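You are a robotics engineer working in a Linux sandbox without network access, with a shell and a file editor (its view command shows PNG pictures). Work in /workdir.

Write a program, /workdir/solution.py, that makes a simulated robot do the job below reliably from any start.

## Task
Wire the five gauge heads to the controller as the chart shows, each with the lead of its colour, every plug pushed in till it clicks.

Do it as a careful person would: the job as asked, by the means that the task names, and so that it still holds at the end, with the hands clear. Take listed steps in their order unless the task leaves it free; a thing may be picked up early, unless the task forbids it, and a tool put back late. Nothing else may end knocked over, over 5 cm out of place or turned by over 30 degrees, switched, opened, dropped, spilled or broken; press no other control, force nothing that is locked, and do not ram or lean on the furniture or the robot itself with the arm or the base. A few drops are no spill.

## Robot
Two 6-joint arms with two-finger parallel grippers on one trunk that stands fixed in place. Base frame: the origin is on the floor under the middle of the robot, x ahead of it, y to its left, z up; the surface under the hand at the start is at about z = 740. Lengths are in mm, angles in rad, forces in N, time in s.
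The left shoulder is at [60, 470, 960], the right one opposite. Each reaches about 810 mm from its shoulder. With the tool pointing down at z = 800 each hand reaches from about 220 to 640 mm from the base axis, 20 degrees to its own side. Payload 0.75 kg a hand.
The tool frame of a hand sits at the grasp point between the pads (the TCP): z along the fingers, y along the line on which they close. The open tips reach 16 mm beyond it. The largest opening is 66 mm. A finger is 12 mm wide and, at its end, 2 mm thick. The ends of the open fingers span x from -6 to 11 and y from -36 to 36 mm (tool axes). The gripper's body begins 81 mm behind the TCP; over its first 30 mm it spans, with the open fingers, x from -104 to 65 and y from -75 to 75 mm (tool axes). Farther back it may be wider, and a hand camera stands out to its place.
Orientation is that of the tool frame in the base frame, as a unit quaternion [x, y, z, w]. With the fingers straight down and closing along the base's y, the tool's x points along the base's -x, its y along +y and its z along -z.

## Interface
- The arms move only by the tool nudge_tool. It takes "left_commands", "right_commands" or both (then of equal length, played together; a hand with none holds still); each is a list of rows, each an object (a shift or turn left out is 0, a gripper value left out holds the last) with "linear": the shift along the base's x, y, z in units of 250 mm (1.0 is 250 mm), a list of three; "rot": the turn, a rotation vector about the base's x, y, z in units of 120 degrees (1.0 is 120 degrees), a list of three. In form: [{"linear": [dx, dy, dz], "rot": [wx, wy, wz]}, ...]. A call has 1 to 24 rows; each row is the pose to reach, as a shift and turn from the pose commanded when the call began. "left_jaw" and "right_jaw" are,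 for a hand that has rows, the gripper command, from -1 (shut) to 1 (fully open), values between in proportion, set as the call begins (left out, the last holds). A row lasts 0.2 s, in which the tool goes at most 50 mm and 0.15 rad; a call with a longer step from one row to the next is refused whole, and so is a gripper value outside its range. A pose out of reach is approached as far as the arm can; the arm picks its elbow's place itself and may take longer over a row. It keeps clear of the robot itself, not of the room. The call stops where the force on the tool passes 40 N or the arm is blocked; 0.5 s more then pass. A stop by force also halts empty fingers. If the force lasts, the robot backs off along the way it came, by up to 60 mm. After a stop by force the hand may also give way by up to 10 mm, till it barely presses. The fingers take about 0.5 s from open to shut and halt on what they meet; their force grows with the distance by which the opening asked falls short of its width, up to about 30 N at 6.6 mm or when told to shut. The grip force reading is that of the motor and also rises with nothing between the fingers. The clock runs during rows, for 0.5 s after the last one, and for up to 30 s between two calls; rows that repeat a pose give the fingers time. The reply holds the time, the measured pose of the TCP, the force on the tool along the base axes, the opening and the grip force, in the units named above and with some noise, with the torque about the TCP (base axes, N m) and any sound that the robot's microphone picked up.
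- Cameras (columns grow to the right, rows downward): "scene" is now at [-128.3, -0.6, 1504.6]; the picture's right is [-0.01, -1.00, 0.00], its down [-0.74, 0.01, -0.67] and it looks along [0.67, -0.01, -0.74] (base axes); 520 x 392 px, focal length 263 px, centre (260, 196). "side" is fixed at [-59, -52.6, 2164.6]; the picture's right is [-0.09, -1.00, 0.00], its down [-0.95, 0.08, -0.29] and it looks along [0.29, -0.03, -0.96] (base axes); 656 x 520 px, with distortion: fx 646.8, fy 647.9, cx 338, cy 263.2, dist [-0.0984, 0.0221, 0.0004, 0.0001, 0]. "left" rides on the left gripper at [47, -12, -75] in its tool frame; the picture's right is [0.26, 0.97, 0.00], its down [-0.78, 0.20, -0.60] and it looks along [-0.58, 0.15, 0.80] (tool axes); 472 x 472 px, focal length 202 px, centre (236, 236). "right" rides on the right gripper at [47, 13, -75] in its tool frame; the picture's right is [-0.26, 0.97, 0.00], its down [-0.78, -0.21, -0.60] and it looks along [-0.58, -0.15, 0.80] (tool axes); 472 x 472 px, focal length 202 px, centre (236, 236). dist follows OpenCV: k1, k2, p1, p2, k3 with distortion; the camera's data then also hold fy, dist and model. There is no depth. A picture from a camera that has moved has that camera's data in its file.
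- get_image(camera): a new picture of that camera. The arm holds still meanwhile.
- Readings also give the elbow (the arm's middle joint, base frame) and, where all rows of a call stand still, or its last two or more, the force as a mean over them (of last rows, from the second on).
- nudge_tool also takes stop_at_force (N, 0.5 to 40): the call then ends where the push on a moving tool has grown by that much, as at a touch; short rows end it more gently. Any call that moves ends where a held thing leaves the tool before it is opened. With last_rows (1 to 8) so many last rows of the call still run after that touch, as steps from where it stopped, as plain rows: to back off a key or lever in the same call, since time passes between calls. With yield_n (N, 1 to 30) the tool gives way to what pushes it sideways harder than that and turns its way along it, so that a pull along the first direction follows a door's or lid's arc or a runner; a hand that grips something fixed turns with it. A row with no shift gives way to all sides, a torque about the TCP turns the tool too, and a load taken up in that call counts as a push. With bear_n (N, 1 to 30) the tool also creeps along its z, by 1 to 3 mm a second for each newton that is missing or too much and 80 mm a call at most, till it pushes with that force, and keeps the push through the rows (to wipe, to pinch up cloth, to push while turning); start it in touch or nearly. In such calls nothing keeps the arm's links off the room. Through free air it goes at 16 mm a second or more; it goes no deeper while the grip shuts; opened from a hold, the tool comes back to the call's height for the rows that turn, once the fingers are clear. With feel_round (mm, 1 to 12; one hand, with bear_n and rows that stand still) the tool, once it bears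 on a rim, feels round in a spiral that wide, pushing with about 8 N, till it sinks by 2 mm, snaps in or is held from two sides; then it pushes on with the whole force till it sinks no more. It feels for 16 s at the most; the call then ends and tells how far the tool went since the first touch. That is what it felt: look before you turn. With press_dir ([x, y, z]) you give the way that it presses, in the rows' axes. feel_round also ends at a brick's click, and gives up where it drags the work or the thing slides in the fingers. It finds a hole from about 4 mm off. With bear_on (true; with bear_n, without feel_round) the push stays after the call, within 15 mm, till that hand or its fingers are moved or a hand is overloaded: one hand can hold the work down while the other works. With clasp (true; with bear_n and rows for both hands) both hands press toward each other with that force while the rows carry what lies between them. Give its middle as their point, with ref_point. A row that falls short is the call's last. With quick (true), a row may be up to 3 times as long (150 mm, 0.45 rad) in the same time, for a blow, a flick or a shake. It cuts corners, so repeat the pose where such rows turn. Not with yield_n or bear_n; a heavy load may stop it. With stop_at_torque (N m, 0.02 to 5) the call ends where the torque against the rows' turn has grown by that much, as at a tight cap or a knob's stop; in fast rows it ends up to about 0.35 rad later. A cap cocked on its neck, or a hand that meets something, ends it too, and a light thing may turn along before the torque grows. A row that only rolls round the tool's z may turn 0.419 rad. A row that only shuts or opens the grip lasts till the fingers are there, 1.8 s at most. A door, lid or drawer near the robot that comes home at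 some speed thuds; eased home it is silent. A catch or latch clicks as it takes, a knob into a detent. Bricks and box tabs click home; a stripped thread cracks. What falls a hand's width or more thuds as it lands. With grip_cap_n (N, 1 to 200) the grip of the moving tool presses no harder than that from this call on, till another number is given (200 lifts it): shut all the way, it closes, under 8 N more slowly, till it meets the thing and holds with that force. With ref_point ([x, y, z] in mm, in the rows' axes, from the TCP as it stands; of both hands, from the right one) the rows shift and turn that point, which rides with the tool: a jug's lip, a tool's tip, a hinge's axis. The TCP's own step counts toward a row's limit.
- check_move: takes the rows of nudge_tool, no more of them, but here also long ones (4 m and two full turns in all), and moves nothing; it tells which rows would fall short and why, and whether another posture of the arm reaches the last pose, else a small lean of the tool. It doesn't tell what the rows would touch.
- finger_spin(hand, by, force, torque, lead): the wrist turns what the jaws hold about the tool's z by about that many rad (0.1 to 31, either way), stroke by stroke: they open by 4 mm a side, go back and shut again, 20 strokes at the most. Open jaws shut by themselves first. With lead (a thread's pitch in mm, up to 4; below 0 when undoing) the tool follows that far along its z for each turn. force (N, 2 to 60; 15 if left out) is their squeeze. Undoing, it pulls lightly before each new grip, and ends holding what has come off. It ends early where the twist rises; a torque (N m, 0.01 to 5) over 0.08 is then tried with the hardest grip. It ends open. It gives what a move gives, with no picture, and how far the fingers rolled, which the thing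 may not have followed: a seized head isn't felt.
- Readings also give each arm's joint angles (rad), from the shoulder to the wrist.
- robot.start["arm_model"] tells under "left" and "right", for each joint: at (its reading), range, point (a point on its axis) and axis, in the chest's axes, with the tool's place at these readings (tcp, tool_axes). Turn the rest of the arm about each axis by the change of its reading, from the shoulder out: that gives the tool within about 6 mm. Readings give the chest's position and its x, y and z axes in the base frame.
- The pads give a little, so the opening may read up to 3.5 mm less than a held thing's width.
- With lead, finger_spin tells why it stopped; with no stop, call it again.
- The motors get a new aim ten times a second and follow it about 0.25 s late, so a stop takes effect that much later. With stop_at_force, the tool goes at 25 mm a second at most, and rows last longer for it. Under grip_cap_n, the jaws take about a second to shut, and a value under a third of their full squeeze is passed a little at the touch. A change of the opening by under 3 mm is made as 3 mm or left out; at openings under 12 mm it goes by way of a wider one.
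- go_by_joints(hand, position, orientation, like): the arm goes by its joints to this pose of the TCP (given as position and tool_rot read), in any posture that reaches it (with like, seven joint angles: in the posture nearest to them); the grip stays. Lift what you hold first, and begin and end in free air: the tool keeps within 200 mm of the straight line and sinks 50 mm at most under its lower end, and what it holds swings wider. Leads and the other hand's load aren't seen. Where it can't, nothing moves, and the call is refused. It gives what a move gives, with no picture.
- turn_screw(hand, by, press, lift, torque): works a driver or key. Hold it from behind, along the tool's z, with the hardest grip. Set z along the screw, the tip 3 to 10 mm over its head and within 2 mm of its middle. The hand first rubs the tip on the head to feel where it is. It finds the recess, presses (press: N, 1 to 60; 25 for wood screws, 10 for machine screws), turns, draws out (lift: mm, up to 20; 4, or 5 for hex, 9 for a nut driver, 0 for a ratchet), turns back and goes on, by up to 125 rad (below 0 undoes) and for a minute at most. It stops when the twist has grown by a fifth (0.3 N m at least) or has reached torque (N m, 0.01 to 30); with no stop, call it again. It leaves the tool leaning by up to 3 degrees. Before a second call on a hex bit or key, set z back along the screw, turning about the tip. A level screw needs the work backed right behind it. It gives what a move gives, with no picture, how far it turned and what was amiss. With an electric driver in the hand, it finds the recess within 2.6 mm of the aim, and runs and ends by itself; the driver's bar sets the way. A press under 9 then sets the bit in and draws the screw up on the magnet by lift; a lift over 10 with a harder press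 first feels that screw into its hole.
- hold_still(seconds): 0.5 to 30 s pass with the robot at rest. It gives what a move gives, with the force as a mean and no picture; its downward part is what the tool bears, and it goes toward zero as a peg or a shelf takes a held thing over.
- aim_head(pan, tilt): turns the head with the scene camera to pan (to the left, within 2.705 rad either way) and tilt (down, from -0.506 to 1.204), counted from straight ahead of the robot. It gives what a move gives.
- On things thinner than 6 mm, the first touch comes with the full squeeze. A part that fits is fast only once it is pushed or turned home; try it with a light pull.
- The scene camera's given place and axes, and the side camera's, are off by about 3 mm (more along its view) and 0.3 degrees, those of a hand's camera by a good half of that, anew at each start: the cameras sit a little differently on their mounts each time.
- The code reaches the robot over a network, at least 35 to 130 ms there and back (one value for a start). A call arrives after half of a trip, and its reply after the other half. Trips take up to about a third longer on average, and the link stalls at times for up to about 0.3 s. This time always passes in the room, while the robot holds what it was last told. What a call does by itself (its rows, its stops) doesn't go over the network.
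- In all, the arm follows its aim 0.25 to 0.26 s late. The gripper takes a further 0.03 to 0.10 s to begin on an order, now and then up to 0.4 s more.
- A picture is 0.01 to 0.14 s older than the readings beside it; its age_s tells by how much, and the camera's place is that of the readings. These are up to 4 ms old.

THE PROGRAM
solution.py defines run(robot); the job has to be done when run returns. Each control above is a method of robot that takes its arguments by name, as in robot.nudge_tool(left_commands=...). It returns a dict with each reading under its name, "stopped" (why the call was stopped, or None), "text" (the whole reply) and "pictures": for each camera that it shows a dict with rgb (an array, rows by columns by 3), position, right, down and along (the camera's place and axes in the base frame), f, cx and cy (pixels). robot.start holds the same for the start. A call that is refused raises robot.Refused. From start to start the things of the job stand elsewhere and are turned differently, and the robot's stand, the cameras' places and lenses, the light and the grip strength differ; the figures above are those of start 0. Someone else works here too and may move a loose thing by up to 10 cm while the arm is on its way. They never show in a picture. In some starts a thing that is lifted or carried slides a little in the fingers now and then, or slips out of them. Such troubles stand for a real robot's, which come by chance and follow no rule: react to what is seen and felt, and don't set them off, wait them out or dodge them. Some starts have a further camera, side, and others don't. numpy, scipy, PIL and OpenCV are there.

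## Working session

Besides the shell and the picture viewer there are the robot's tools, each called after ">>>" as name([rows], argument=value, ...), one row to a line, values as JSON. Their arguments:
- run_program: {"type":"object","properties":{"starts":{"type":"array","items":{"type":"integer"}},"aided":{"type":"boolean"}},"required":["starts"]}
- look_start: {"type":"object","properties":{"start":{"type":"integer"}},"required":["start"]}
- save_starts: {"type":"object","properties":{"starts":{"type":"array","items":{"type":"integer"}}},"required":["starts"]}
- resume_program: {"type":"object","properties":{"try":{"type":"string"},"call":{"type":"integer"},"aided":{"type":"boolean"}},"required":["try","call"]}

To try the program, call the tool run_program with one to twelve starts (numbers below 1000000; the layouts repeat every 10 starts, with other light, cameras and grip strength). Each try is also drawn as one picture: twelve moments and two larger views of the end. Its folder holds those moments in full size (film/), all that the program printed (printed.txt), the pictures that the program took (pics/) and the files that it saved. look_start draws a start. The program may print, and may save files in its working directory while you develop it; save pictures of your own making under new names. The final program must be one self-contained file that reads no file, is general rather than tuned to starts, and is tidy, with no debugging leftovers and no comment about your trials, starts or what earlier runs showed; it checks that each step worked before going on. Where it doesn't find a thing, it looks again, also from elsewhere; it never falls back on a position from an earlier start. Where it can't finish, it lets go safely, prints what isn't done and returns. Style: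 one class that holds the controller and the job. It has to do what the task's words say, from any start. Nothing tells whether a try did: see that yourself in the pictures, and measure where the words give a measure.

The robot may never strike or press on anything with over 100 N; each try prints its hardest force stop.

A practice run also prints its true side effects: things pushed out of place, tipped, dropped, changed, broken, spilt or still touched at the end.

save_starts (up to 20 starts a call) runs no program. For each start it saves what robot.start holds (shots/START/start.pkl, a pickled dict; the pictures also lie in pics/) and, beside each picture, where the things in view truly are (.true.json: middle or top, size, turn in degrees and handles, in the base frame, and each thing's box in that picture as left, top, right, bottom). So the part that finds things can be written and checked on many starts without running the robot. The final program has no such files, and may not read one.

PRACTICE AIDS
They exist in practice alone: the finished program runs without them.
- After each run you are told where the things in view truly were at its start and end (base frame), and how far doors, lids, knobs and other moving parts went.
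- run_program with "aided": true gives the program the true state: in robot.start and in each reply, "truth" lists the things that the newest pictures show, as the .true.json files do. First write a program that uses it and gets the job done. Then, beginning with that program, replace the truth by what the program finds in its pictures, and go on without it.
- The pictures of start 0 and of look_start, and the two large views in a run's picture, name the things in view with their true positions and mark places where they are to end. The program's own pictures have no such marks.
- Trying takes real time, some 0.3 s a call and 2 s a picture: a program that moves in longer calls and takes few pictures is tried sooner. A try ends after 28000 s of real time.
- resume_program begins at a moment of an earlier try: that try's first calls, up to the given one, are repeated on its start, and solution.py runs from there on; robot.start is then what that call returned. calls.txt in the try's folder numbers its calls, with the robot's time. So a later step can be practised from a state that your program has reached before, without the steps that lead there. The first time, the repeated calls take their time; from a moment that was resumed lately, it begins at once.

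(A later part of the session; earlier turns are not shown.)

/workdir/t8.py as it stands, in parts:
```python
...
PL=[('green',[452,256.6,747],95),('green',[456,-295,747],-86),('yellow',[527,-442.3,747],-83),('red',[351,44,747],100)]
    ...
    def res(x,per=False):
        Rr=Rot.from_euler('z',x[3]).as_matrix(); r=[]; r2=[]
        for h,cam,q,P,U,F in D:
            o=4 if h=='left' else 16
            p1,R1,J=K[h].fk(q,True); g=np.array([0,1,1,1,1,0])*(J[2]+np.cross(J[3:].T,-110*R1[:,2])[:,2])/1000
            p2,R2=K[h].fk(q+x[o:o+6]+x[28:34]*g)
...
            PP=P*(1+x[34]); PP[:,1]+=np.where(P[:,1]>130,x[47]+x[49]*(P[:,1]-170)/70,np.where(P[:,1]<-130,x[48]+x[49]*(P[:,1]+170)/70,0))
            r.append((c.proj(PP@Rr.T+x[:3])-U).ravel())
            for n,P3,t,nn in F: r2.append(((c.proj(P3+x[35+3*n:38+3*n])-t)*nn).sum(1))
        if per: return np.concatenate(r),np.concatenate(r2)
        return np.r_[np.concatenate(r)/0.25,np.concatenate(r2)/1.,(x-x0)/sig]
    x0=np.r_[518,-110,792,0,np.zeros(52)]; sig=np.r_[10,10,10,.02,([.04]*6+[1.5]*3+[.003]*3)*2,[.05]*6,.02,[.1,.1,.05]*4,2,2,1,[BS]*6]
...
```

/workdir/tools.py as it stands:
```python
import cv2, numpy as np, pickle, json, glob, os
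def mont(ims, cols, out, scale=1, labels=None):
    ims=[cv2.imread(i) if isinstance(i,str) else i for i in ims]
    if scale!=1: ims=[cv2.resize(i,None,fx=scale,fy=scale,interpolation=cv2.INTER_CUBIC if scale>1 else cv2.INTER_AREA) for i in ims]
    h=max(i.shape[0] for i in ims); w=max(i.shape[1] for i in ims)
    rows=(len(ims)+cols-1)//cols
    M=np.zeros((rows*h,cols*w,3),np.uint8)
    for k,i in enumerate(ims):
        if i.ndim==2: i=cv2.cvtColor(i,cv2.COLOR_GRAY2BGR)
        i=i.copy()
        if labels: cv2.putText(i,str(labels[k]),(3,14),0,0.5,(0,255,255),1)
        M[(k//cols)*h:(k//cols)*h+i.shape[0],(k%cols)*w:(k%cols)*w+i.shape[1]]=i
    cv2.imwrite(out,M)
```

```bash
cd /workdir; python3 - <<'E'
s=open('t8.py').read()
s=s.replace("            PP=P*","            c.f=c.fy=cam.f*(1+x[56+(h=='left')]); c.dist=[x[58],0,0,0,0]; c.c=cam.c+x[59:61]\n            PP=P*")
s=s.replace("np.zeros(52)]","np.zeros(57)]").replace("[BS]*6]","[BS]*6,.05,.05,.05,2,2]").replace("x[50:])","x[50:56],'f,k1',x[56:59]*100,x[59:])")
open('t8.py','w').write(s)
E
python3 t8.py | sed 's/np.float64//g'
```

```text
004_start10 [(0.35135569100309966), (0.6903539067258919)] [ 516.22 -110.88  795.09] -0.01 scale 0.45028657890043533 [ 0.58  1.28 -0.14  0.    0.   -0.   -0.02 -0.01 -0.   -0.01 -0.01  0.   -1.   -0.35]
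   L [-0.55  0.    0.8   1.65  0.23  2.92] [ 0.1   0.38 -1.26] R [ 1.37 -0.49  1.51 -2.2  -2.19 -1.13] [ 1.35 -2.13 -0.74] 
   sag [-0.   -0.3   3.55 -0.71  2.37 -0.  ] [ 0.41 -0.61  0.08  1.04  0.69  0.31  0.29  2.05 -0.25 -0.21 -1.51 -0.09] base [ 0.    0.   -0.   -0.02 -0.01 -0.  ] f,k1 [-0.6  -1.22  0.04] [-1.   -0.35]
004_start10 [(0.2627028832108746), (0.4372391912142621)] [ 515.26 -110.76  795.56] -0.05 scale 0.43701305916849525 [ 0.36  0.37 -0.02  2.93  4.72 -2.2  -9.99  0.36 -5.55 -0.01 -0.    0.    0.16  1.64]
   L [-0.1  -0.92  1.1   1.87 -0.25  3.08] [ 0.71 -0.41 -2.67] R [ 0.72 -0.66  0.54 -2.38 -2.18 -1.77] [-2.1  -0.4  -2.46] 
   sag [-0.   -1.03  2.79  5.97  0.65 -0.  ] [ 0.29 -0.29  0.11  0.28  0.51  0.08 -0.3   0.39 -0.13 -0.26 -0.61 -0.06] base [ 2.93  4.72 -2.2  -9.99  0.36 -5.55] f,k1 [-0.88 -0.14  0.15] [0.16 1.64]
004_start20 [(0.35426329119187255), (0.6636767017074084)] [ 516.19 -110.76  794.86] -0.03 scale 0.4587604433983267 [ 0.44  1.26 -0.13  0.    0.    0.   -0.02 -0.01 -0.   -0.01 -0.01  0.   -1.45 -0.06]
   L [-0.55  0.    0.73  1.66  0.18  2.91] [-2.09  0.6  -1.78] R [ 1.32 -0.39  1.35 -2.35 -2.15 -1.45] [ 1.34 -0.39 -1.35] 
   sag [-0.   -0.34  3.49 -0.94  2.32  0.  ] [ 0.42 -0.49  0.09  0.9   0.81  0.31  0.05  2.06 -0.26 -0.   -1.41 -0.08] base [ 0.    0.    0.   -0.02 -0.01 -0.  ] f,k1 [-0.58 -1.06  0.04] [-1.45 -0.06]
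004_start20 [(0.2874298524669151), (0.4708495961128652)] [ 515.4  -110.95  795.26] -0.05 scale 0.5320803419962885 [ 0.29  0.61 -0.08  3.27  2.42 -2.35 -7.95 -1.42 -5.7  -0.01 -0.    0.    0.07  1.54]
   L [-0.12 -0.95  1.28  1.78 -0.07  3.17] [-1.76  1.38 -3.26] R [ 0.86 -0.76  0.82 -2.4  -2.17 -1.79] [-2.57  2.05 -2.6 ] 
   sag [ 0.   -1.16  3.58  4.59  0.9  -0.  ] [ 0.22 -0.27  0.09  0.39  0.45  0.1  -0.42  0.46 -0.14 -0.18 -0.64 -0.05] base [ 3.27  2.42 -2.35 -7.95 -1.42 -5.7 ] f,k1 [-1.03 -0.45  0.11] [0.07 1.54]
```

```bash
cd /workdir; python3 - <<'E'
s=open('t8.py').read()
s=s.replace("c.f=c.fy=cam.f*(1+x[56+(h=='left')]); c.dist=[x[58],0,0,0,0]; c.c=cam.c+x[59:61]","pass")
s=s.replace("P3+x[35+3*n:38+3*n])-t)*nn).sum(1))","P3+x[35+3*n:38+3*n]+[0,x[59]*np.sign(PL[n][2]),0])-t)*nn).sum(1)-x[60])").replace(".05,.05,.05,2,2]",".05,.05,.05,5,2]")
open('t8.py','w').write(s)
E
python3 t8.py | sed 's/np.float64//g'
```

```text
004_start10 [(0.32640409640661616), (0.4981356376324428)] [ 516.18 -110.8   794.54] 0.06 scale -0.019617730783015652 [ 0.54  0.93 -0.16 -0.    0.    0.   -0.01 -0.   -0.    0.    0.   -0.   -2.89  0.06]
   L [-0.57  0.4  -0.06  1.6   0.02  2.93] [ 1.42  0.49 -1.46] R [ 1.33 -0.05  0.82 -2.06 -2.27 -1.34] [ 0.98 -0.61 -0.79] 
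   sag [-0.    0.53  0.25 -2.33  1.52  0.  ] [ 0.22  0.03  0.01  1.02 -1.05  0.19  0.04  1.03 -0.19  0.23 -0.05 -0.  ] base [-0.    0.    0.   -0.01 -0.   -0.  ] f,k1 [ 0.  0. -0.] [-2.89  0.06]
004_start10 [(0.22740298653562596), (0.38903000134914917)] [ 515.52 -109.97  795.18] 0.03 scale -0.17231873282934962 [ 0.06  0.01  0.04 -1.63  1.33  1.69 -8.81  3.52 -1.46  0.    0.   -0.   -2.48 -0.11]
   L [-0.68  0.33 -0.38  1.69 -0.28  2.81] [ 1.78 -0.58 -0.19] R [ 0.63  0.36 -0.32 -2.36 -2.21 -1.78] [-0.53 -1.07 -1.79] 
   sag [ 0.    0.41 -0.9   0.45  0.05  0.  ] [ 0.11  0.1   0.07  0.29 -0.31  0.09 -0.29  0.31 -0.15 -0.1  -0.1  -0.01] base [-1.63  1.33  1.69 -8.81  3.52 -1.46] f,k1 [ 0.  0. -0.] [-2.48 -0.11]
004_start20 [(0.3264750605129292), (0.49251919031539015)] [ 516.17 -110.75  794.45] 0.02 scale -0.014503632236985062 [ 0.43  0.94 -0.11 -0.   -0.    0.   -0.01 -0.   -0.   -0.    0.   -0.   -2.8  -0.08]
   L [-0.59  0.32 -0.04  1.56 -0.02  3.04] [-0.78  0.58 -2.02] R [ 1.25 -0.06  0.75 -2.16 -2.23 -1.71] [ 0.98  1.66 -1.15] 
   sag [-0.    0.4   0.38 -3.21  1.53  0.  ] [ 0.23  0.19  0.    0.88 -0.8   0.18 -0.13  1.01 -0.18  0.4   0.01  0.  ] base [-0.   -0.    0.   -0.01 -0.   -0.  ] f,k1 [-0.  0. -0.] [-2.8  -0.08]
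004_start20 [(0.24913607027353551), (0.4315570715318282)] [ 515.6  -110.21  795.01] 0.01 scale -0.04561436385621604 [ 0.01  0.23 -0.   -0.98  0.18  1.99 -7.1   1.55 -1.45  0.    0.    0.   -2.32 -0.23]
   L [-0.67  0.26 -0.11  1.62 -0.18  2.96] [-0.29  0.35 -1.05] R [ 0.75  0.21 -0.03 -2.39 -2.2  -1.88] [-0.62  1.61 -1.94] 
   sag [ 0.    0.21  0.06 -0.76  0.41 -0.  ] [ 0.08  0.15  0.05  0.33 -0.34  0.09 -0.34  0.34 -0.13 -0.07 -0.15 -0.01] base [-0.98  0.18  1.99 -7.1   1.55 -1.45] f,k1 [0. 0. 0.] [-2.32 -0.23]
```

```bash
cd /workdir && ls -la && cat geo.py kin.py lib.py tools.py mk.sh
```

```text
total 152
drwxr-xr-x  7 agent agent 4096 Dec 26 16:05 .
drwxr-xr-x 22 root  root  4096 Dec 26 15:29 ..
-rw-r--r--  1 agent agent 1396 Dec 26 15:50 atlas.py
-rw-r--r--  1 agent agent 2054 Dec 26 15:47 ba.py
-rw-r--r--  1 agent agent 3658 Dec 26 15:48 ba2.py
-rw-r--r--  1 agent agent 1489 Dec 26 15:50 ba3.py
-rw-r--r--  1 agent agent  806 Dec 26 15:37 e1.py
-rw-r--r--  1 agent agent 1613 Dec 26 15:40 e2.py
-rw-r--r--  1 agent agent  826 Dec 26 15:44 e3.py
-rw-r--r--  1 agent agent  904 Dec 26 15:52 e4.py
-rw-r--r--  1 agent agent  414 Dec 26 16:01 e5.py
-rw-r--r--  1 agent agent 4976 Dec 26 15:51 front.py
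-rw-r--r--  1 agent agent 1226 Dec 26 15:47 geo.py
-rw-r--r--  1 agent agent 8833 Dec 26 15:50 ink.png
-rw-r--r--  1 agent agent 1578 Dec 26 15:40 kin.py
-rw-r--r--  1 agent agent 1812 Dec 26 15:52 lib.py
-rw-r--r--  1 agent agent   35 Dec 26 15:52 mk.sh
drwxr-xr-x  2 agent agent 4096 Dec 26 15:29 pics
-rw-r--r--  1 agent agent 5091 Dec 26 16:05 plugfit.py
drwxr-xr-x  9 agent agent 4096 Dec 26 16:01 runs
drwxr-xr-x 22 agent agent 4096 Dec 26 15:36 shots
-rw-r--r--  1 agent agent 3804 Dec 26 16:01 solution.py
drwxr-xr-x  3 agent agent 4096 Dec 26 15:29 start0
-rw-r--r--  1 agent agent 1269 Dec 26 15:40 t1.py
-rw-r--r--  1 agent agent 2182 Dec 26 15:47 t2.py
-rw-r--r--  1 agent agent  839 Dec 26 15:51 t3.py
-rw-r--r--  1 agent agent 2111 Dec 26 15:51 t4.py
-rw-r--r--  1 agent agent 1716 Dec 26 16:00 t5.py
-rw-r--r--  1 agent agent  480 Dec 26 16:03 t6.py
-rw-r--r--  1 agent agent 1420 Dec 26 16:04 t7.py
-rw-r--r--  1 agent agent 2607 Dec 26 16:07 t8.py
drwxr-xr-x  2 agent agent 4096 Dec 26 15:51 tmp
-rw-r--r--  1 agent agent  727 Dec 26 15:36 tools.py
import numpy as np, cv2
from scipy.spatial.transform import Rotation as Rot
class Cam:
    def __init__(s,p):
        s.p=np.array(p['position'],float)
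        s.R=Rot.from_matrix(np.array([p['right'],p['down'],p['along']]).T).as_matrix()
        s.f=p['f']; s.fy=p.get('fy',p['f']); s.c=np.array([p['cx'],p['cy']])-0.5; s.dist=p.get('dist'); s.rgb=p.get('rgb')
    def moved(s,x):
        c=Cam.__new__(Cam); c.__dict__.update(s.__dict__); c.p=s.p+x[:3]; c.R=Rot.from_rotvec(x[3:]).as_matrix()@s.R; return c
    def proj(s,P):
        Q=(np.asarray(P,float)-s.p)@s.R; n=Q[...,:2]/np.maximum(Q[...,2:],1e-3)
        if s.dist is not None:
            k1,k2,p1,p2,k3=s.dist; x,y=n[...,0],n[...,1]; r2=np.minimum(x*x+y*y,1.0); k=1+k1*r2+k2*r2*r2+k3*r2**3
            n=np.stack([x*k+2*p1*x*y+p2*(r2+2*x*x),y*k+p1*(r2+2*y*y)+2*p2*x*y],-1)
        return n*[s.f,s.fy]+s.c
    def ray(s,uv):
        uv=np.asarray(uv,float); n=(uv-s.c)/[s.f,s.fy]
        if s.dist is not None:
            n=cv2.undistortPoints(n.reshape(-1,1,2),np.eye(3),np.array(s.dist,float)).reshape(uv.shape)
        return np.concatenate([n,np.ones(n.shape[:-1]+(1,))],-1)@s.R.T
    def onz(s,uv,z):
        d=s.ray(uv); return s.p+d*((z-s.p[2])/d[...,2:])
import numpy as np
from scipy.spatial.transform import Rotation as Rot
class Kin:
    """Six-joint arm from the start's arm model."""
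    IDX=[0,1,3,4,5,6]
    def __init__(s,start,h):
        m=start['arm_model'][h]; C=np.array(start['chest axes']).T; c=np.array(start['chest position'])
        i=s.IDX
        s.q0=np.array(m['at'])[i]; s.lim=np.array(m['range'])[i]
        s.P=np.array(m['point'])[i]@C.T+c; s.A=np.array(m['axis'])[i]@C.T
        s.A/=np.linalg.norm(s.A,axis=1)[:,None]
        s.p0=C@np.array(m['tcp'])+c; s.R0=Rot.from_matrix(C@np.array(m['tool_axes']).T).as_matrix()
    def fk(s,q,jac=False):
        R=np.eye(3); t=np.zeros(3); ax=[];pt=[]
        for k in range(6):
            ax.append(R@s.A[k]); pt.append(R@s.P[k]+t)
            a=s.A[k]; th=q[k]-s.q0[k]
            K=np.array([[0,-a[2],a[1]],[a[2],0,-a[0]],[-a[1],a[0],0]])
            Q=np.eye(3)+np.sin(th)*K+(1-np.cos(th))*K@K
            t=t+R@(s.P[k]-Q@s.P[k]); R=R@Q
        p=R@s.p0+t; RR=R@s.R0
        if not jac: return p,RR
        ax=np.array(ax); pt=np.array(pt)
        return p,RR,np.vstack([np.cross(ax,p-pt).T,ax.T])
    def ik(s,p,R,q,it=40):
        q=np.array(q,float); W=np.array([1,1,1,200,200,200.])
        for _ in range(it):
            a,B,J=s.fk(q,True)
            e=np.r_[p-a,Rot.from_matrix(R@B.T).as_rotvec()]*W
            if np.abs(e).max()<0.01: break
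            J=J*W[:,None]
            d=np.linalg.solve(J.T@J+4*np.eye(6),J.T@e)
            q+=d*min(1,0.4/np.abs(d).max())
            q=np.clip(q,s.lim[:,0],s.lim[:,1])
        return q,np.linalg.norm(e)
import numpy as np, time, pickle, cv2
from scipy.spatial.transform import Rotation as Rot
DOWN=np.array([[-1.,0,0],[0,1,0],[0,0,-1]])
def orient(yaw,tilt=0.):
    return Rot.from_euler('z',yaw,degrees=True).as_matrix()@Rot.from_euler('y',-tilt,degrees=True).as_matrix()@DOWN
class Dev:
    def __init__(s,robot):
        s.r=robot; s.verbose=False; s.last=robot.start; s.log=[]
        s.cmd={h:s.pose(h) for h in('left','right')}
    def pose(s,h):
        return np.array(s.last[h+'_position'],float),Rot.from_quat(s.last[h+'_tool_rot']).as_matrix()
    def rows(s,h,p,R,step=40,hold=0,n=None):
        p0,R0=s.cmd[h]
        d=np.array(p)-p0; w=Rot.from_matrix(R@R0.T).as_rotvec()
        n=n or max(1,int(np.ceil(max(np.linalg.norm(d)/step,np.linalg.norm(w)/0.14))))
        rows=[{'linear':list(d*(k+1)/n/250),'rot':list(w*(k+1)/n/np.radians(120))} for k in range(n)]
        return rows+[rows[-1]]*hold
    def go(s,h,p,R,jaw=None,step=40,hold=0,n=None,**kw):
        rows=s.rows(h,p,R,step,hold,n)
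        if jaw is not None: kw[h+'_jaw']=jaw
        t=time.time()
        s.last=s.r.nudge_tool(**{h+'_commands':rows},**kw)
        s.cmd[h]=(np.array(p,float),R)
        q,Q=s.pose(h)
        if s.verbose: print(f"go {h} {np.round(p,1)} err {np.round(q-p,1)} rot {np.round(np.degrees(Rot.from_matrix(Q@R.T).as_rotvec()),1)} F {s.last[h+'_wrist_force']} w {s.last[h+'_grip_width']} clk {s.last['clock']} stop {s.last['stopped']} pics {list(s.last.get('pictures',{}))} dt {time.time()-t:.1f}")
        return s.last
    def pic(s,cam,tag=''):
        t=time.time()
        r=s.r.get_image(camera=cam)
        s.log.append((tag,cam,r,dict(s.last)))
        if s.verbose: print("pic",cam,tag,f'{time.time()-t:.1f}')
        return r
    def save(s,name='log.pkl'):
        pickle.dump(s.log,open(name,'wb'))
import cv2, numpy as np, pickle, json, glob, os
def mont(ims, cols, out, scale=1, labels=None):
    ims=[cv2.imread(i) if isinstance(i,str) else i for i in ims]
    if scale!=1: ims=[cv2.resize(i,None,fx=scale,fy=scale,interpolation=cv2.INTER_CUBIC if scale>1 else cv2.INTER_AREA) for i in ims]
    h=max(i.shape[0] for i in ims); w=max(i.shape[1] for i in ims)
    rows=(len(ims)+cols-1)//cols
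    M=np.zeros((rows*h,cols*w,3),np.uint8)
    for k,i in enumerate(ims):
        if i.ndim==2: i=cv2.cvtColor(i,cv2.COLOR_GRAY2BGR)
        i=i.copy()
        if labels: cv2.putText(i,str(labels[k]),(3,14),0,0.5,(0,255,255),1)
        M[(k//cols)*h:(k//cols)*h+i.shape[0],(k%cols)*w:(k%cols)*w+i.shape[1]]=i
    cv2.imwrite(out,M)
cat kin.py lib.py $1 > solution.py
```

```bash
cd /workdir && cat front.py plugfit.py && cat t8.py
```

```text
import numpy as np, cv2
from geo import *
from scipy.optimize import least_squares
GY=[310,240,170,-170,-240]; CY=[84,42,0,-42,-84]
S=3.; Y0,Z0=345.,44.
def make_front(ink):
    k=4
    T=np.full((300*k,1860*k),0.12,np.float32)
    def box(y,z,hw,hh,v):
        T[int(round(((Z0-z-hh)*S+.5)*k)):int(round(((Z0-z+hh)*S+.5)*k)),int(round(((Y0-y-hw)*S+.5)*k)):int(round(((Y0-y+hw)*S+.5)*k))]=v
    box(0,-6,114,46,0.2)
    for y in GY:
        box(y,3,22.6,27.3,0.8); box(y,0,7.4,5.4,0.6); box(y,0,6.4,4.4,0.03)
    for y in CY:
        box(y,0,7.4,5.4,0.55); box(y,0,6.4,4.4,0.03)
    T=cv2.resize(T,(1860,300),interpolation=cv2.INTER_AREA)
    g=np.abs(Y0-np.arange(1860)/S)>130
    return np.where(ink>0,np.where(g,0.08,0.7)[None],T).astype(np.float32)
PATCH=[]
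for y in GY: PATCH+=[(y,0,10,7),(y,17,11,9),(y+9,-16.5,9,5.5),(y-9,-16.5,9,5.5)]
for y in CY: PATCH+=[(y,0,10,8),(y+6,24,12,8),(y-12,24,7,8)]
for y in range(90,-91,-20): PATCH+=[(y,-39.5,11,6)]
PATCH=np.array(PATCH,float)
def fmask(hand,held):
    m=np.ones((472,472),np.uint8)
    polys=HELD if held else OPEN
    for p in polys: cv2.fillPoly(m,[np.array(p)],0)
    return m if hand=='left' else m[:,::-1].copy()
OPEN=[[(0,185),(176,171),(176,190),(70,392),(12,464),(0,472)],[(292,222),(302,204),(472,280),(472,472),(365,472),(328,405)],[(0,455),(472,465),(472,472),(0,472)]]
HELD=[[(0,472),(0,260),(10,215),(65,188),(130,195),(218,183),(225,130),(275,130),(255,195),(340,245),(450,275),(472,320),(472,472),(260,472),(250,200),(222,200),(135,472)]]
class Front:
    def __init__(s,ink):
        s.T=make_front(ink)
    def rect(s,cam,img,flags=cv2.INTER_LINEAR):
        Kc=np.array([[cam.f,0,cam.c[0]],[0,cam.f,cam.c[1]],[0,0,1]])
        M=Kc@cam.R.T@np.array([[0,0,-cam.p[0]],[-1/S,0,Y0-cam.p[1]],[0,-1/S,Z0-cam.p[2]]])
        return cv2.warpPerspective(img,M,(1860,300),flags=flags|cv2.WARP_INVERSE_MAP)
    def maps(s,cam,gray,mask,reach):
        r=int(reach*S)
        im=cv2.copyMakeBorder(s.rect(cam,gray,cv2.INTER_CUBIC),r,r,r,r,cv2.BORDER_REPLICATE)
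        ok=s.rect(cam,mask,cv2.INTER_NEAREST); out=[]
        for j,(y,z,hw,hh) in enumerate(PATCH):
            P=np.array([0,y,z]); 
            if (P-cam.p)@cam.R[:,2]<30: continue
            a=(slice(int(round((Z0-z-hh)*S)),int(round((Z0-z+hh)*S))+1),slice(int(round((Y0-y-hw)*S)),int(round((Y0-y+hw)*S))+1))
            if ok[a].mean()<(0.97 if reach<5 else 0.3): continue
            uv=cam.proj([P,P+[0,1,0],P+[0,0,1]]); res=np.linalg.norm(uv[1:]-uv[0],axis=1)
            if res.min()<0.45: continue
            t=cv2.GaussianBlur(s.T[max(a[0].start-9,0):a[0].stop+9,a[1].start-9:a[1].stop+9],(0,0),sigmaX=0.75*S/res[0],sigmaY=0.75*S/res[1])[9:-9,9:-9]
            c=cv2.matchTemplate(im[a[0].start:a[0].stop+2*r,a[1].start:a[1].stop+2*r],t,cv2.TM_CCOEFF_NORMED)
            out.append((j,c))
        return out
    def peaks(s,cam,maps,thr):
        P=[];U=[];W=[];J=[]
        for j,c in maps:
            r=c.shape[0]//2; i,k=np.unravel_index(c.argmax(),c.shape)
            if c[i,k]<thr or min(i,k)==0 or max(i,k)==2*r: continue
            pk=lambda a,b,c:0.5*(a-c)/(a-2*b+c-1e-9)
            d=np.array([0,k+pk(*c[i,k-1:k+2])-r,i+pk(*c[i-1:i+2,k])-r])/S
            p=np.r_[0,PATCH[j,:2]]; P.append(p); U.append(cam.proj(p-d)); W.append(c[i,k]); J.append(j)
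        return np.array(P).reshape(-1,3),np.array(U).reshape(-1,2),np.array(W),np.array(J)
    def solve(s,cam0,x,P,U,sig,noise):
        f=lambda x:np.r_[((cam0.moved(x).proj(P)-U)/noise).ravel(),x/sig]
        n=2*len(P)
        def rho(z):
            r=np.array([np.log1p(z/4)*4,1/(1+z/4),-0.25/(1+z/4)**2]); r[0,n:]=z[n:]; r[1,n:]=1; r[2,n:]=0; return r
        o=least_squares(f,x,loss=rho,x_scale=sig,max_nfev=20)
        return o.x,np.linalg.norm(o.fun[:n].reshape(-1,2),axis=1)*noise,o.jac[:n]
    def fit(s,cam0,mask,reach,sig):
        gray=cv2.cvtColor(cam0.rgb,cv2.COLOR_RGB2GRAY).astype(np.float32)
        starts=[np.zeros(6)]
        if reach>4:
            M=s.maps(cam0,gray,mask,reach); starts=[]
            if not M: return None
            k=int(reach/5*S)*2+1
            tot=sum(cv2.dilate(np.maximum(c,0)**3,np.ones((k,k))) for j,c in M); tot=cv2.GaussianBlur(tot,(0,0),k/3)
            for _ in range(3):
                i,j=np.unravel_index(tot.argmax(),tot.shape); r=tot.shape[0]//2
                starts.append(np.array([0,(j-r)/S,(i-r)/S,0,0,0])); cv2.circle(tot,(int(j),int(i)),int(7*S),0,-1)
        best=None
        for x in starts:
            for rr,noise in ([(8,2.),(5,1.)] if reach>10 else [(4.5,1.)])+[(3,0.4),(1.7,0.25)]:
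                cam=cam0.moved(x); P,U,W,J=s.peaks(cam,s.maps(cam,gray,mask,rr),0.62)
                if len(P)<2: break
                x,e,Jac=s.solve(cam0,x,P,U,sig,noise)
            else:
                good=e<0.9; score=(W[good]-0.5).sum()
                if best is None or score>best['score']: best=dict(score=score,x=x,cam=cam0.moved(x),P=P,U=U,W=W,J=J,e=e,good=good,info=Jac.T@Jac)
        return best
import numpy as np, cv2
from geo import *
from scipy.optimize import least_squares
from scipy.ndimage import map_coordinates, gaussian_filter1d
DIM=dict(L=30.,r=2.1,bl=12.,r0=5.05,r1=2.85,nl=11.,nw=11.9,nh=7.9)
def parts(D=DIM):
    d=np.array([(x,y,z) for x in(0,.4,1,2.4) for y in(0,.4,1,2.4) for z in(0,.4,1,2.4) if max(x,y,z)==2.4 or (x,y,z)==(1,1,1)]); d=np.unique((d/np.linalg.norm(d,axis=1)[:,None]).round(4),axis=0)
    sg=np.array([(x,y,z) for x in(-1,1) for y in(-1,1) for z in(-1,1)])
    body=((np.array([D['L']/2,8,7])-D['r']+D['r']*d)[None]*sg[:,None]).reshape(-1,3)
    a=np.arange(24)*np.pi/12; ring=lambda x,r:np.c_[np.full(24,x),r*np.cos(a),r*np.sin(a)]
    boot=np.r_[ring(-D['L']/2,D['r0']),ring(-D['L']/2-D['bl'],D['r1'])]
    cable=np.r_[ring(-D['L']/2-D['bl'],4),ring(-D['L']/2-D['bl']-14,7)]
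    nose=np.array([(D['L']/2+x,y*D['nw']/2,D['nh']/2) for x in(0,D['nl']) for y in(-1,1)])
    return body,boot,cable,nose
def likeness(rgb,col):
    f=cv2.GaussianBlur(rgb.astype(np.float32),(0,0),0.6); r,g,b=f[...,0],f[...,1],f[...,2]; m=f.max(2)+14
    if col=='red': v=(r-np.maximum(g,b)-1.2*np.maximum(g-b,0))/m/0.45
    if col=='green': v=(g-np.maximum(r,b))/m/0.28
    if col=='blue': v=(b-np.maximum(r,g*1.1))/m/0.25
    if col=='yellow': v=(np.minimum(r,g*1.25)-b-0.15*m)/m/0.45
    if col=='white': v=(f.min(2)-60)/90-3*np.maximum((f.max(2)-f.min(2))/m-0.22,0)
    return np.clip(v,0,1)
def contour(cam,R,p,PT,step=1.5):
    """returns (part, i, j, t) samples on the outline"""
    uv=[cam.proj(P@R.T+p).astype(np.float32) for P in PT]
    hull=[cv2.convexHull(u,returnPoints=False)[:,0] for u in uv]; out=[]
    for k in (0,1,3):
        h=hull[k]; a=uv[k][h]; b=np.roll(a,-1,0); l=np.linalg.norm(b-a,axis=1); cum=np.r_[0,np.cumsum(l)]
        s=np.arange(step/2,cum[-1],step); e=np.searchsorted(cum,s)-1; t=(s-cum[e])/l[e]
        pts=a[e]+(b[e]-a[e])*t[:,None]; d=(b-a)[e]/l[e,None]; n=np.c_[d[:,1],-d[:,0]]
        n*=np.sign(((pts-a.mean(0))*n).sum(1))[:,None]
        keep=np.ones(len(s),bool)
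        for o in range(4):
            if o!=k and not(k==0 and o==3):
                poly=uv[o][hull[o]]; keep&=np.array([cv2.pointPolygonTest(poly,(float(x),float(y)),True)<-1.2 for x,y in pts])
        out.append((np.full(len(s),k)[keep],h[e][keep],np.roll(h,-1)[e][keep],t[keep],pts[keep],n[keep]))
    return [np.concatenate(x) for x in zip(*out)]
def pts3(PT,k,i,j,t):
    off=np.cumsum([0]+[len(P) for P in PT]); A=np.concatenate(PT)
    return A[off[k]+i]*(1-t[:,None])+A[off[k]+j]*t[:,None]
def search(img,pts,n,reach,signed):
    s=np.arange(-reach-2,reach+2.01,0.25); xy=pts[:,None]+n[:,None]*s[None,:,None]
    pr=cv2.remap(img,xy.astype(np.float32),None,cv2.INTER_LINEAR)
    g=gaussian_filter1d(pr,2.4,axis=1,order=1)*4
    g=-g if signed else np.linalg.norm(g,axis=2)
    w=g*np.exp(-0.5*(s/reach/1.2)**2); w[:,:8]=-1; w[:,-8:]=-1
    w[:,1:-1][(g[:,1:-1]<g[:,:-2])|(g[:,1:-1]<g[:,2:])]=-1
    i=np.clip(w.argmax(1),1,len(s)-2); r=np.arange(len(i)); a,b,c=g[r,i-1],g[r,i],g[r,i+1]
    return s[i]+0.25*np.clip(0.5*(a-c)/(a-2*b+c-1e-9),-1,1),np.where(w[r,i]>0,b,0)
def fit_plug(cam,col,R0,p0,sig,mask=None,reaches=(8,5,3,2),PT=None,x=None,like=None,fine=2):
    PT=PT or parts(); like=likeness(cam.rgb,col) if like is None else like; img=cam.rgb.astype(np.float32)
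    x=np.zeros(6) if x is None else x.copy()
    pose=lambda x:(R0@Rot.from_rotvec(x[3:]).as_matrix(),p0+R0@x[:3])
    for it,reach in enumerate(list(reaches)+[1.2]*fine):
        R,p=pose(x); k,i,j,t,pts,n=contour(cam,R,p,PT)
        if it<len(reaches):
            d,g=search(like,pts,n,reach,True); ok=(g>0.08)&(k<3); noise=reach/5
        else:
            d,g=search(img,pts,n,reach,False); ok=g>9; noise=0.25
        vis=(pts.min(1)>2)&(pts.max(1)<469)
        if mask is not None: vis&=mask[np.clip(pts[:,1].round().astype(int),0,471),np.clip(pts[:,0].round().astype(int),0,471)]>0
        ok&=vis
        if ok.sum()<8: return None
        P=pts3(PT,k,i,j,t)[ok]; tgt=(pts+n*d[:,None])[ok]; nn=n[ok]
        for _ in range(3):
            def f(x):
                R,p=pose(x); return ((cam.proj(P@R.T+p)-tgt)*nn).sum(1)
            r=f(x); J=np.array([(f(x+np.eye(6)[a]*1e-3)-r)/1e-3 for a in range(6)]).T
            w=1/(1+(r/noise/1.5)**2)/noise**2/3
            Hh=J.T@(J*w[:,None])+np.diag(1/sig**2)
            x=x-np.linalg.solve(Hh,J.T@(w*r)+x/sig**2)
    R,p=pose(x); r=f(x)
    return dict(R=R,p=p,x=x,q=(np.abs(r[k[ok]<3])<0.6).sum()/max(1,(vis&(k<3)).sum()),cov=np.linalg.inv(Hh),obs=(k[ok],i[ok],j[ok],t[ok],tgt,nn),r=r)
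def draw(cam,fit,Z=6,w=60,h=45,PT=None):
    PT=PT or parts(); u=cam.proj(fit['p']).astype(int)
    im=cv2.getRectSubPix(cam.rgb[...,::-1].copy(),(2*w+1,2*h+1),tuple(map(float,u))); im=cv2.resize(im,None,fx=Z,fy=Z,interpolation=cv2.INTER_CUBIC)
    for q in contour(cam,fit['R'],fit['p'],PT)[4]: cv2.circle(im,tuple(((q-u+[w+.5,h+.5])*Z-.5).round().astype(int)),1,(255,0,255),-1)
    if 'obs' in fit:
        for q in fit['obs'][4]: cv2.circle(im,tuple(((q-u+[w+.5,h+.5])*Z-.5).round().astype(int)),1,(255,255,0),-1)
    return im[::-1,::-1]
from tools import *
from plugfit import *
from kin import *
np.set_printoptions(precision=2,suppress=True,linewidth=200)
out=pickle.load(open('tmp/fits.pkl','rb'))
st=pickle.load(open('shots/10/start.pkl','rb')); K={h:Kin(st,h) for h in('left','right')}
PL=[('green',[452,256.6,747],95),('green',[456,-295,747],-86),('yellow',[527,-442.3,747],-83),('red',[351,44,747],100)]
PT=parts()
for run,BS in [('004_start10',.01),('004_start10',5),('004_start20',.01),('004_start20',5)]:
    D=[]
    for r,k,h,l,pic,b in out:
        if r!=run or b['good'].sum()<4 or (k==15 and '20' in run): continue
        q=np.array(l[h+'_joint angles'])[Kin.IDX]; cam=b['cam'].moved(np.array([517,-109,792.5,0,0,0])); F=[]
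        for n,(col,c,a) in enumerate(PL):
            u=cam.proj(c)
            if u.min()<40 or u.max()>430 or u[1]>215 or np.linalg.norm(c-cam.p)>230: continue
            R=Rot.from_euler('z',a,degrees=True).as_matrix()
            f=fit_plug(cam,col,R,np.array(c,float),np.array([5,5,5,.02,.02,.05]),PT=PT)
            if f and f['q']>0.75: F.append((n,(pts3(PT,*f['obs'][:4])+[.5,0,0])@R.T+c,f['obs'][4],f['obs'][5]))
        D.append((h,Cam(pic),q,b['P'][b['good']],b['U'][b['good']],F))
    def res(x,per=False):
        Rr=Rot.from_euler('z',x[3]).as_matrix(); r=[]; r2=[]
        for h,cam,q,P,U,F in D:
            o=4 if h=='left' else 16
            p1,R1,J=K[h].fk(q,True); g=np.array([0,1,1,1,1,0])*(J[2]+np.cross(J[3:].T,-110*R1[:,2])[:,2])/1000
            p2,R2=K[h].fk(q+x[o:o+6]+x[28:34]*g)
            c=cam.moved(np.r_[R1@x[o+6:o+9],R1@x[o+9:o+12]]); c.p=p2+R2@R1.T@(c.p-p1)+(x[50:53] if h=='left' else x[53:56]); c.R=R2@R1.T@c.R
            pass
            PP=P*(1+x[34]); PP[:,1]+=np.where(P[:,1]>130,x[47]+x[49]*(P[:,1]-170)/70,np.where(P[:,1]<-130,x[48]+x[49]*(P[:,1]+170)/70,0))
            r.append((c.proj(PP@Rr.T+x[:3])-U).ravel())
            for n,P3,t,nn in F: r2.append(((c.proj(P3+x[35+3*n:38+3*n]+[0,x[59]*np.sign(PL[n][2]),0])-t)*nn).sum(1)-x[60])
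        if per: return np.concatenate(r),np.concatenate(r2)
        return np.r_[np.concatenate(r)/0.25,np.concatenate(r2)/1.,(x-x0)/sig]
    x0=np.r_[518,-110,792,0,np.zeros(57)]; sig=np.r_[10,10,10,.02,([.04]*6+[1.5]*3+[.003]*3)*2,[.05]*6,.02,[.1,.1,.05]*4,2,2,1,[BS]*6,.05,.05,.05,5,2]
    o=least_squares(res,x0,x_scale=sig); x=o.x
    print(run,[np.sqrt(np.mean(a**2)) for a in res(x,True)],x[:3],np.degrees(x[3]).round(2),'scale',x[34]*100,x[47:])
    print('   L',np.degrees(x[4:10]),x[10:13],'R',np.degrees(x[16:22]),x[22:25],'\n   sag',np.degrees(x[28:34]),x[35:47],'base',x[50:56],'f,k1',x[56:59]*100,x[59:])
```

View /workdir/start0/pics/000_scene.png

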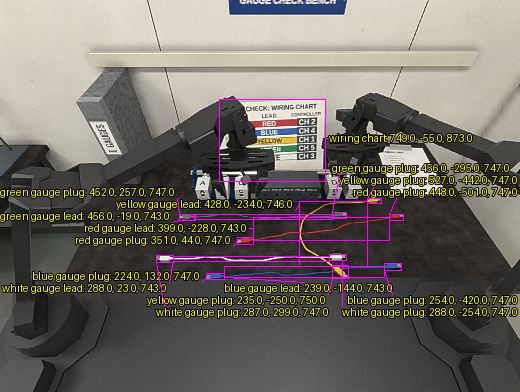

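```bash
cd /workdir && ls runs runs/003_start0 runs/003_start0/pics && cat e3.py e4.py && cat shots/0/pics/000_scene.true.json 2>/dev/null | head -80; ls shots/0 shots/0/pics
```

```text
runs:
002_start0
003_start0
004_start10
004_start20
005_start1
005_start2
006_start3

runs/003_start0:
calls.txt
film
film.png
log.pkl
pics
printed.txt
solution.py

runs/003_start0/pics:
000_left.json
000_left.png
000_right.json
000_right.png
000_scene.json
000_scene.png
000_side.json
000_side.png
003_right.json
003_right.png
007_right.json
007_right.png
010_right.json
010_right.png
021_right.json
021_right.png
024_right.json
024_right.png
027_right.json
027_right.png
031_right.json
031_right.png
034_right.json
034_right.png
038_right.json
038_right.png
039_side.json
039_side.png
048_left.json
048_left.png
051_left.json
051_left.png
054_left.json
054_left.png
065_left.json
065_left.png
068_left.json
068_left.png
071_left.json
071_left.png
075_left.json
075_left.png
079_left.json
079_left.png
082_left.json
082_left.png
083_side.json
083_side.png
def run(robot):
    d=Dev(robot)
    def settle(h,t=0.5):
        d.last=robot.hold_still(seconds=t)
    d.go('right',[330,-430,950],orient(0,10))
    d.go('left',[330,430,950],orient(0,10))
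    d.pic('side'); d.pic('scene')
    for h,ys,park in [('left',[220,180,150,120,85,50,10,-25],430),('right',[-400,-365,-330,-300,-250,-200,-160,-120,-80,-40],-430)]:
        d.go(h,[400,ys[0],880],orient(0,35))
        for y in ys:
            d.go(h,[480-0.07*y,y,810],orient(4,40)); settle(h); d.pic(h)
        for y in ys[::-2]:
            d.go(h,[400-0.07*y,y,860],orient(4,15)); settle(h); d.pic(h)
        for y in ys[::2]:
            d.go(h,[440-0.07*y,y,830],orient(4+(-25 if h=='left' else 25),35)); settle(h); d.pic(h)
        d.go(h,[330,ys[-1],900],orient(0,10))
        d.go(h,[330,park,950],orient(0,10))
    d.save()
def run(robot):
    d=Dev(robot); rng=np.random.default_rng(1); rec=[]
    for h,sy in [('left',1),('right',-1)]:
        d.go(h,[330,430*sy,950],orient(0,10))
    d.pic('side'); d.pic('scene')
    for h,sy in [('left',1),('right',-1)]:
        K=Kin(robot.start,h)
        for c in [[440,220*sy,840],[470,30*sy,840]]:
            d.go(h,c,orient(0,35)); q0=K.ik(np.array(c),orient(0,35),K.q0)[0]; q=q0.copy()
            for i in range(36):
                if i%6==0: q=q0+rng.normal(size=6)*0.025
                else: q=q+rng.normal(size=6)*0.008
                q[1]=min(q[1],1.19)
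                p,R=K.fk(q); a=d.go(h,p,R,n=1 if i<18 and i%6 else 3)
                b=robot.hold_still(seconds=0.5); c2=robot.hold_still(seconds=1.5) if i%3==0 else None
                rec.append((h,q.copy(),a,b,c2))
        d.go(h,[330,430*sy,950],orient(0,10))
    pickle.dump(rec,open('rec.pkl','wb')); d.save()
{"time_s": 0.0, "things": [{"name": "red gauge lead", "centre": [399.0, -228.0, 743.0], "corners": [[444.0, -476.0, 747.0], [355.0, 20.0, 747.0], [355.0, 20.0, 747.0], [444.0, -476.0, 747.0]], "top_z": 747.0, "box": [253, 217, 389, 240]}, {"name": "red gauge plug", "centre": [351.0, 44.0, 747.0], "size": [16.0, 14.0, 53.0], "yaw": 10.0, "tilt": 90, "foot_top_z": [740.0, 754.0], "box": [237, 237, 253, 244]}, {"name": "red gauge plug", "centre": [448.0, -501.0, 747.0], "size": [16.0, 14.0, 53.0], "yaw": -170.0, "tilt": 90, "foot_top_z": [740.0, 754.0], "box": [389, 214, 403, 220]}, {"name": "blue gauge lead", "centre": [239.0, -144.0, 743.0], "corners": [[252.0, -396.0, 747.0], [225.0, 107.0, 747.0], [225.0, 107.0, 747.0], [252.0, -396.0, 747.0]], "top_z": 747.0, "box": [224, 266, 384, 277]}, {"name": "blue gauge plug", "centre": [224.0, 132.0, 747.0], "size": [16.0, 14.0, 53.0], "yaw": 3.0, "tilt": 90, "foot_top_z": [740.0, 754.0], "box": [206, 273, 224, 279]}, {"name": "blue gauge plug", "centre": [254.0, -420.0, 747.0], "size": [16.0, 14.0, 53.0], "yaw": -177.0, "tilt": 90, "foot_top_z": [740.0, 754.0], "box": [384, 263, 401, 270]}, {"name": "yellow gauge lead", "centre": [428.0, -234.0, 746.0], "corners": [[518.0, -281.0, 742.0], [352.0, -147.0, 746.0], [252.0, -233.0, 753.0], [524.0, -418.0, 747.0]], "top_z": 753.0, "box": [299, 201, 367, 266]}, {"name": "yellow gauge plug", "centre": [235.0, -250.0, 750.0], "size": [16.0, 14.0, 53.0], "yaw": 134.0, "tilt":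 82, "foot_top_z": [738.0, 761.0], "box": [332, 265, 348, 278]}, {"name": "yellow gauge plug", "centre": [527.0, -442.0, 747.0], "size": [16.0, 14.0, 53.0], "yaw": -173.0, "tilt": 90, "foot_top_z": [740.0, 754.0], "box": [367, 198, 381, 203]}, {"name": "green gauge lead", "centre": [456.0, -19.0, 743.0], "corners": [[455.0, -271.0, 747.0], [454.0, 232.0, 747.0], [454.0, 232.0, 747.0], [455.0, -271.0, 747.0]], "top_z": 747.0, "box": [194, 214, 332, 219]}, {"name": "green gauge plug", "centre": [452.0, 257.0, 747.0], "size": [16.0, 14.0, 53.0], "yaw": 5.0, "tilt": 90, "foot_top_z": [740.0, 754.0], "box": [179, 214, 195, 220]}, {"name": "green gauge plug", "centre": [456.0, -295.0, 747.0], "size": [16.0, 14.0, 53.0], "yaw": -176.0, "tilt": 90, "foot_top_z": [740.0, 754.0], "box": [332, 212, 346, 218]}, {"name": "white gauge lead", "centre": [288.0, 23.0, 743.0], "corners": [[288.0, -229.0, 747.0], [287.0, 275.0, 747.0], [287.0, 275.0, 747.0], [288.0, -229.0, 747.0]], "top_z": 747.0, "box": [173, 256, 329, 261]}, {"name": "white gauge plug", "centre": [287.0, 299.0, 747.0], "size": [16.0, 14.0, 53.0], "yaw": 0.0, "tilt": 90, "foot_top_z": [740.0, 754.0], "box": [156, 255, 173, 262]}, {"name": "white gauge plug", "centre": [288.0, -254.0, 747.0], "size": [16.0, 14.0, 53.0], "yaw": -180.0, "tilt": 90, "foot_top_z": [740.0, 754.0], "box": [329, 254, 346, 260]}, {"name": "wiring chart", "centre": [749.0, -55.0, 873.0], "size": [420.0, 193.0, 265.0], "yaw": -86.0, "tilt": 0, "foot_top_z": [740.0, 1005.0], "box": [219, 99, 325, 181]}]}shots/0:
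pics
start.pkl

shots/0/pics:
000_left.json
000_left.png
000_left.true.json
000_right.json
000_right.png
000_right.true.json
000_scene.json
000_scene.png
000_scene.true.json
000_side.json
000_side.png
000_side.true.json
```

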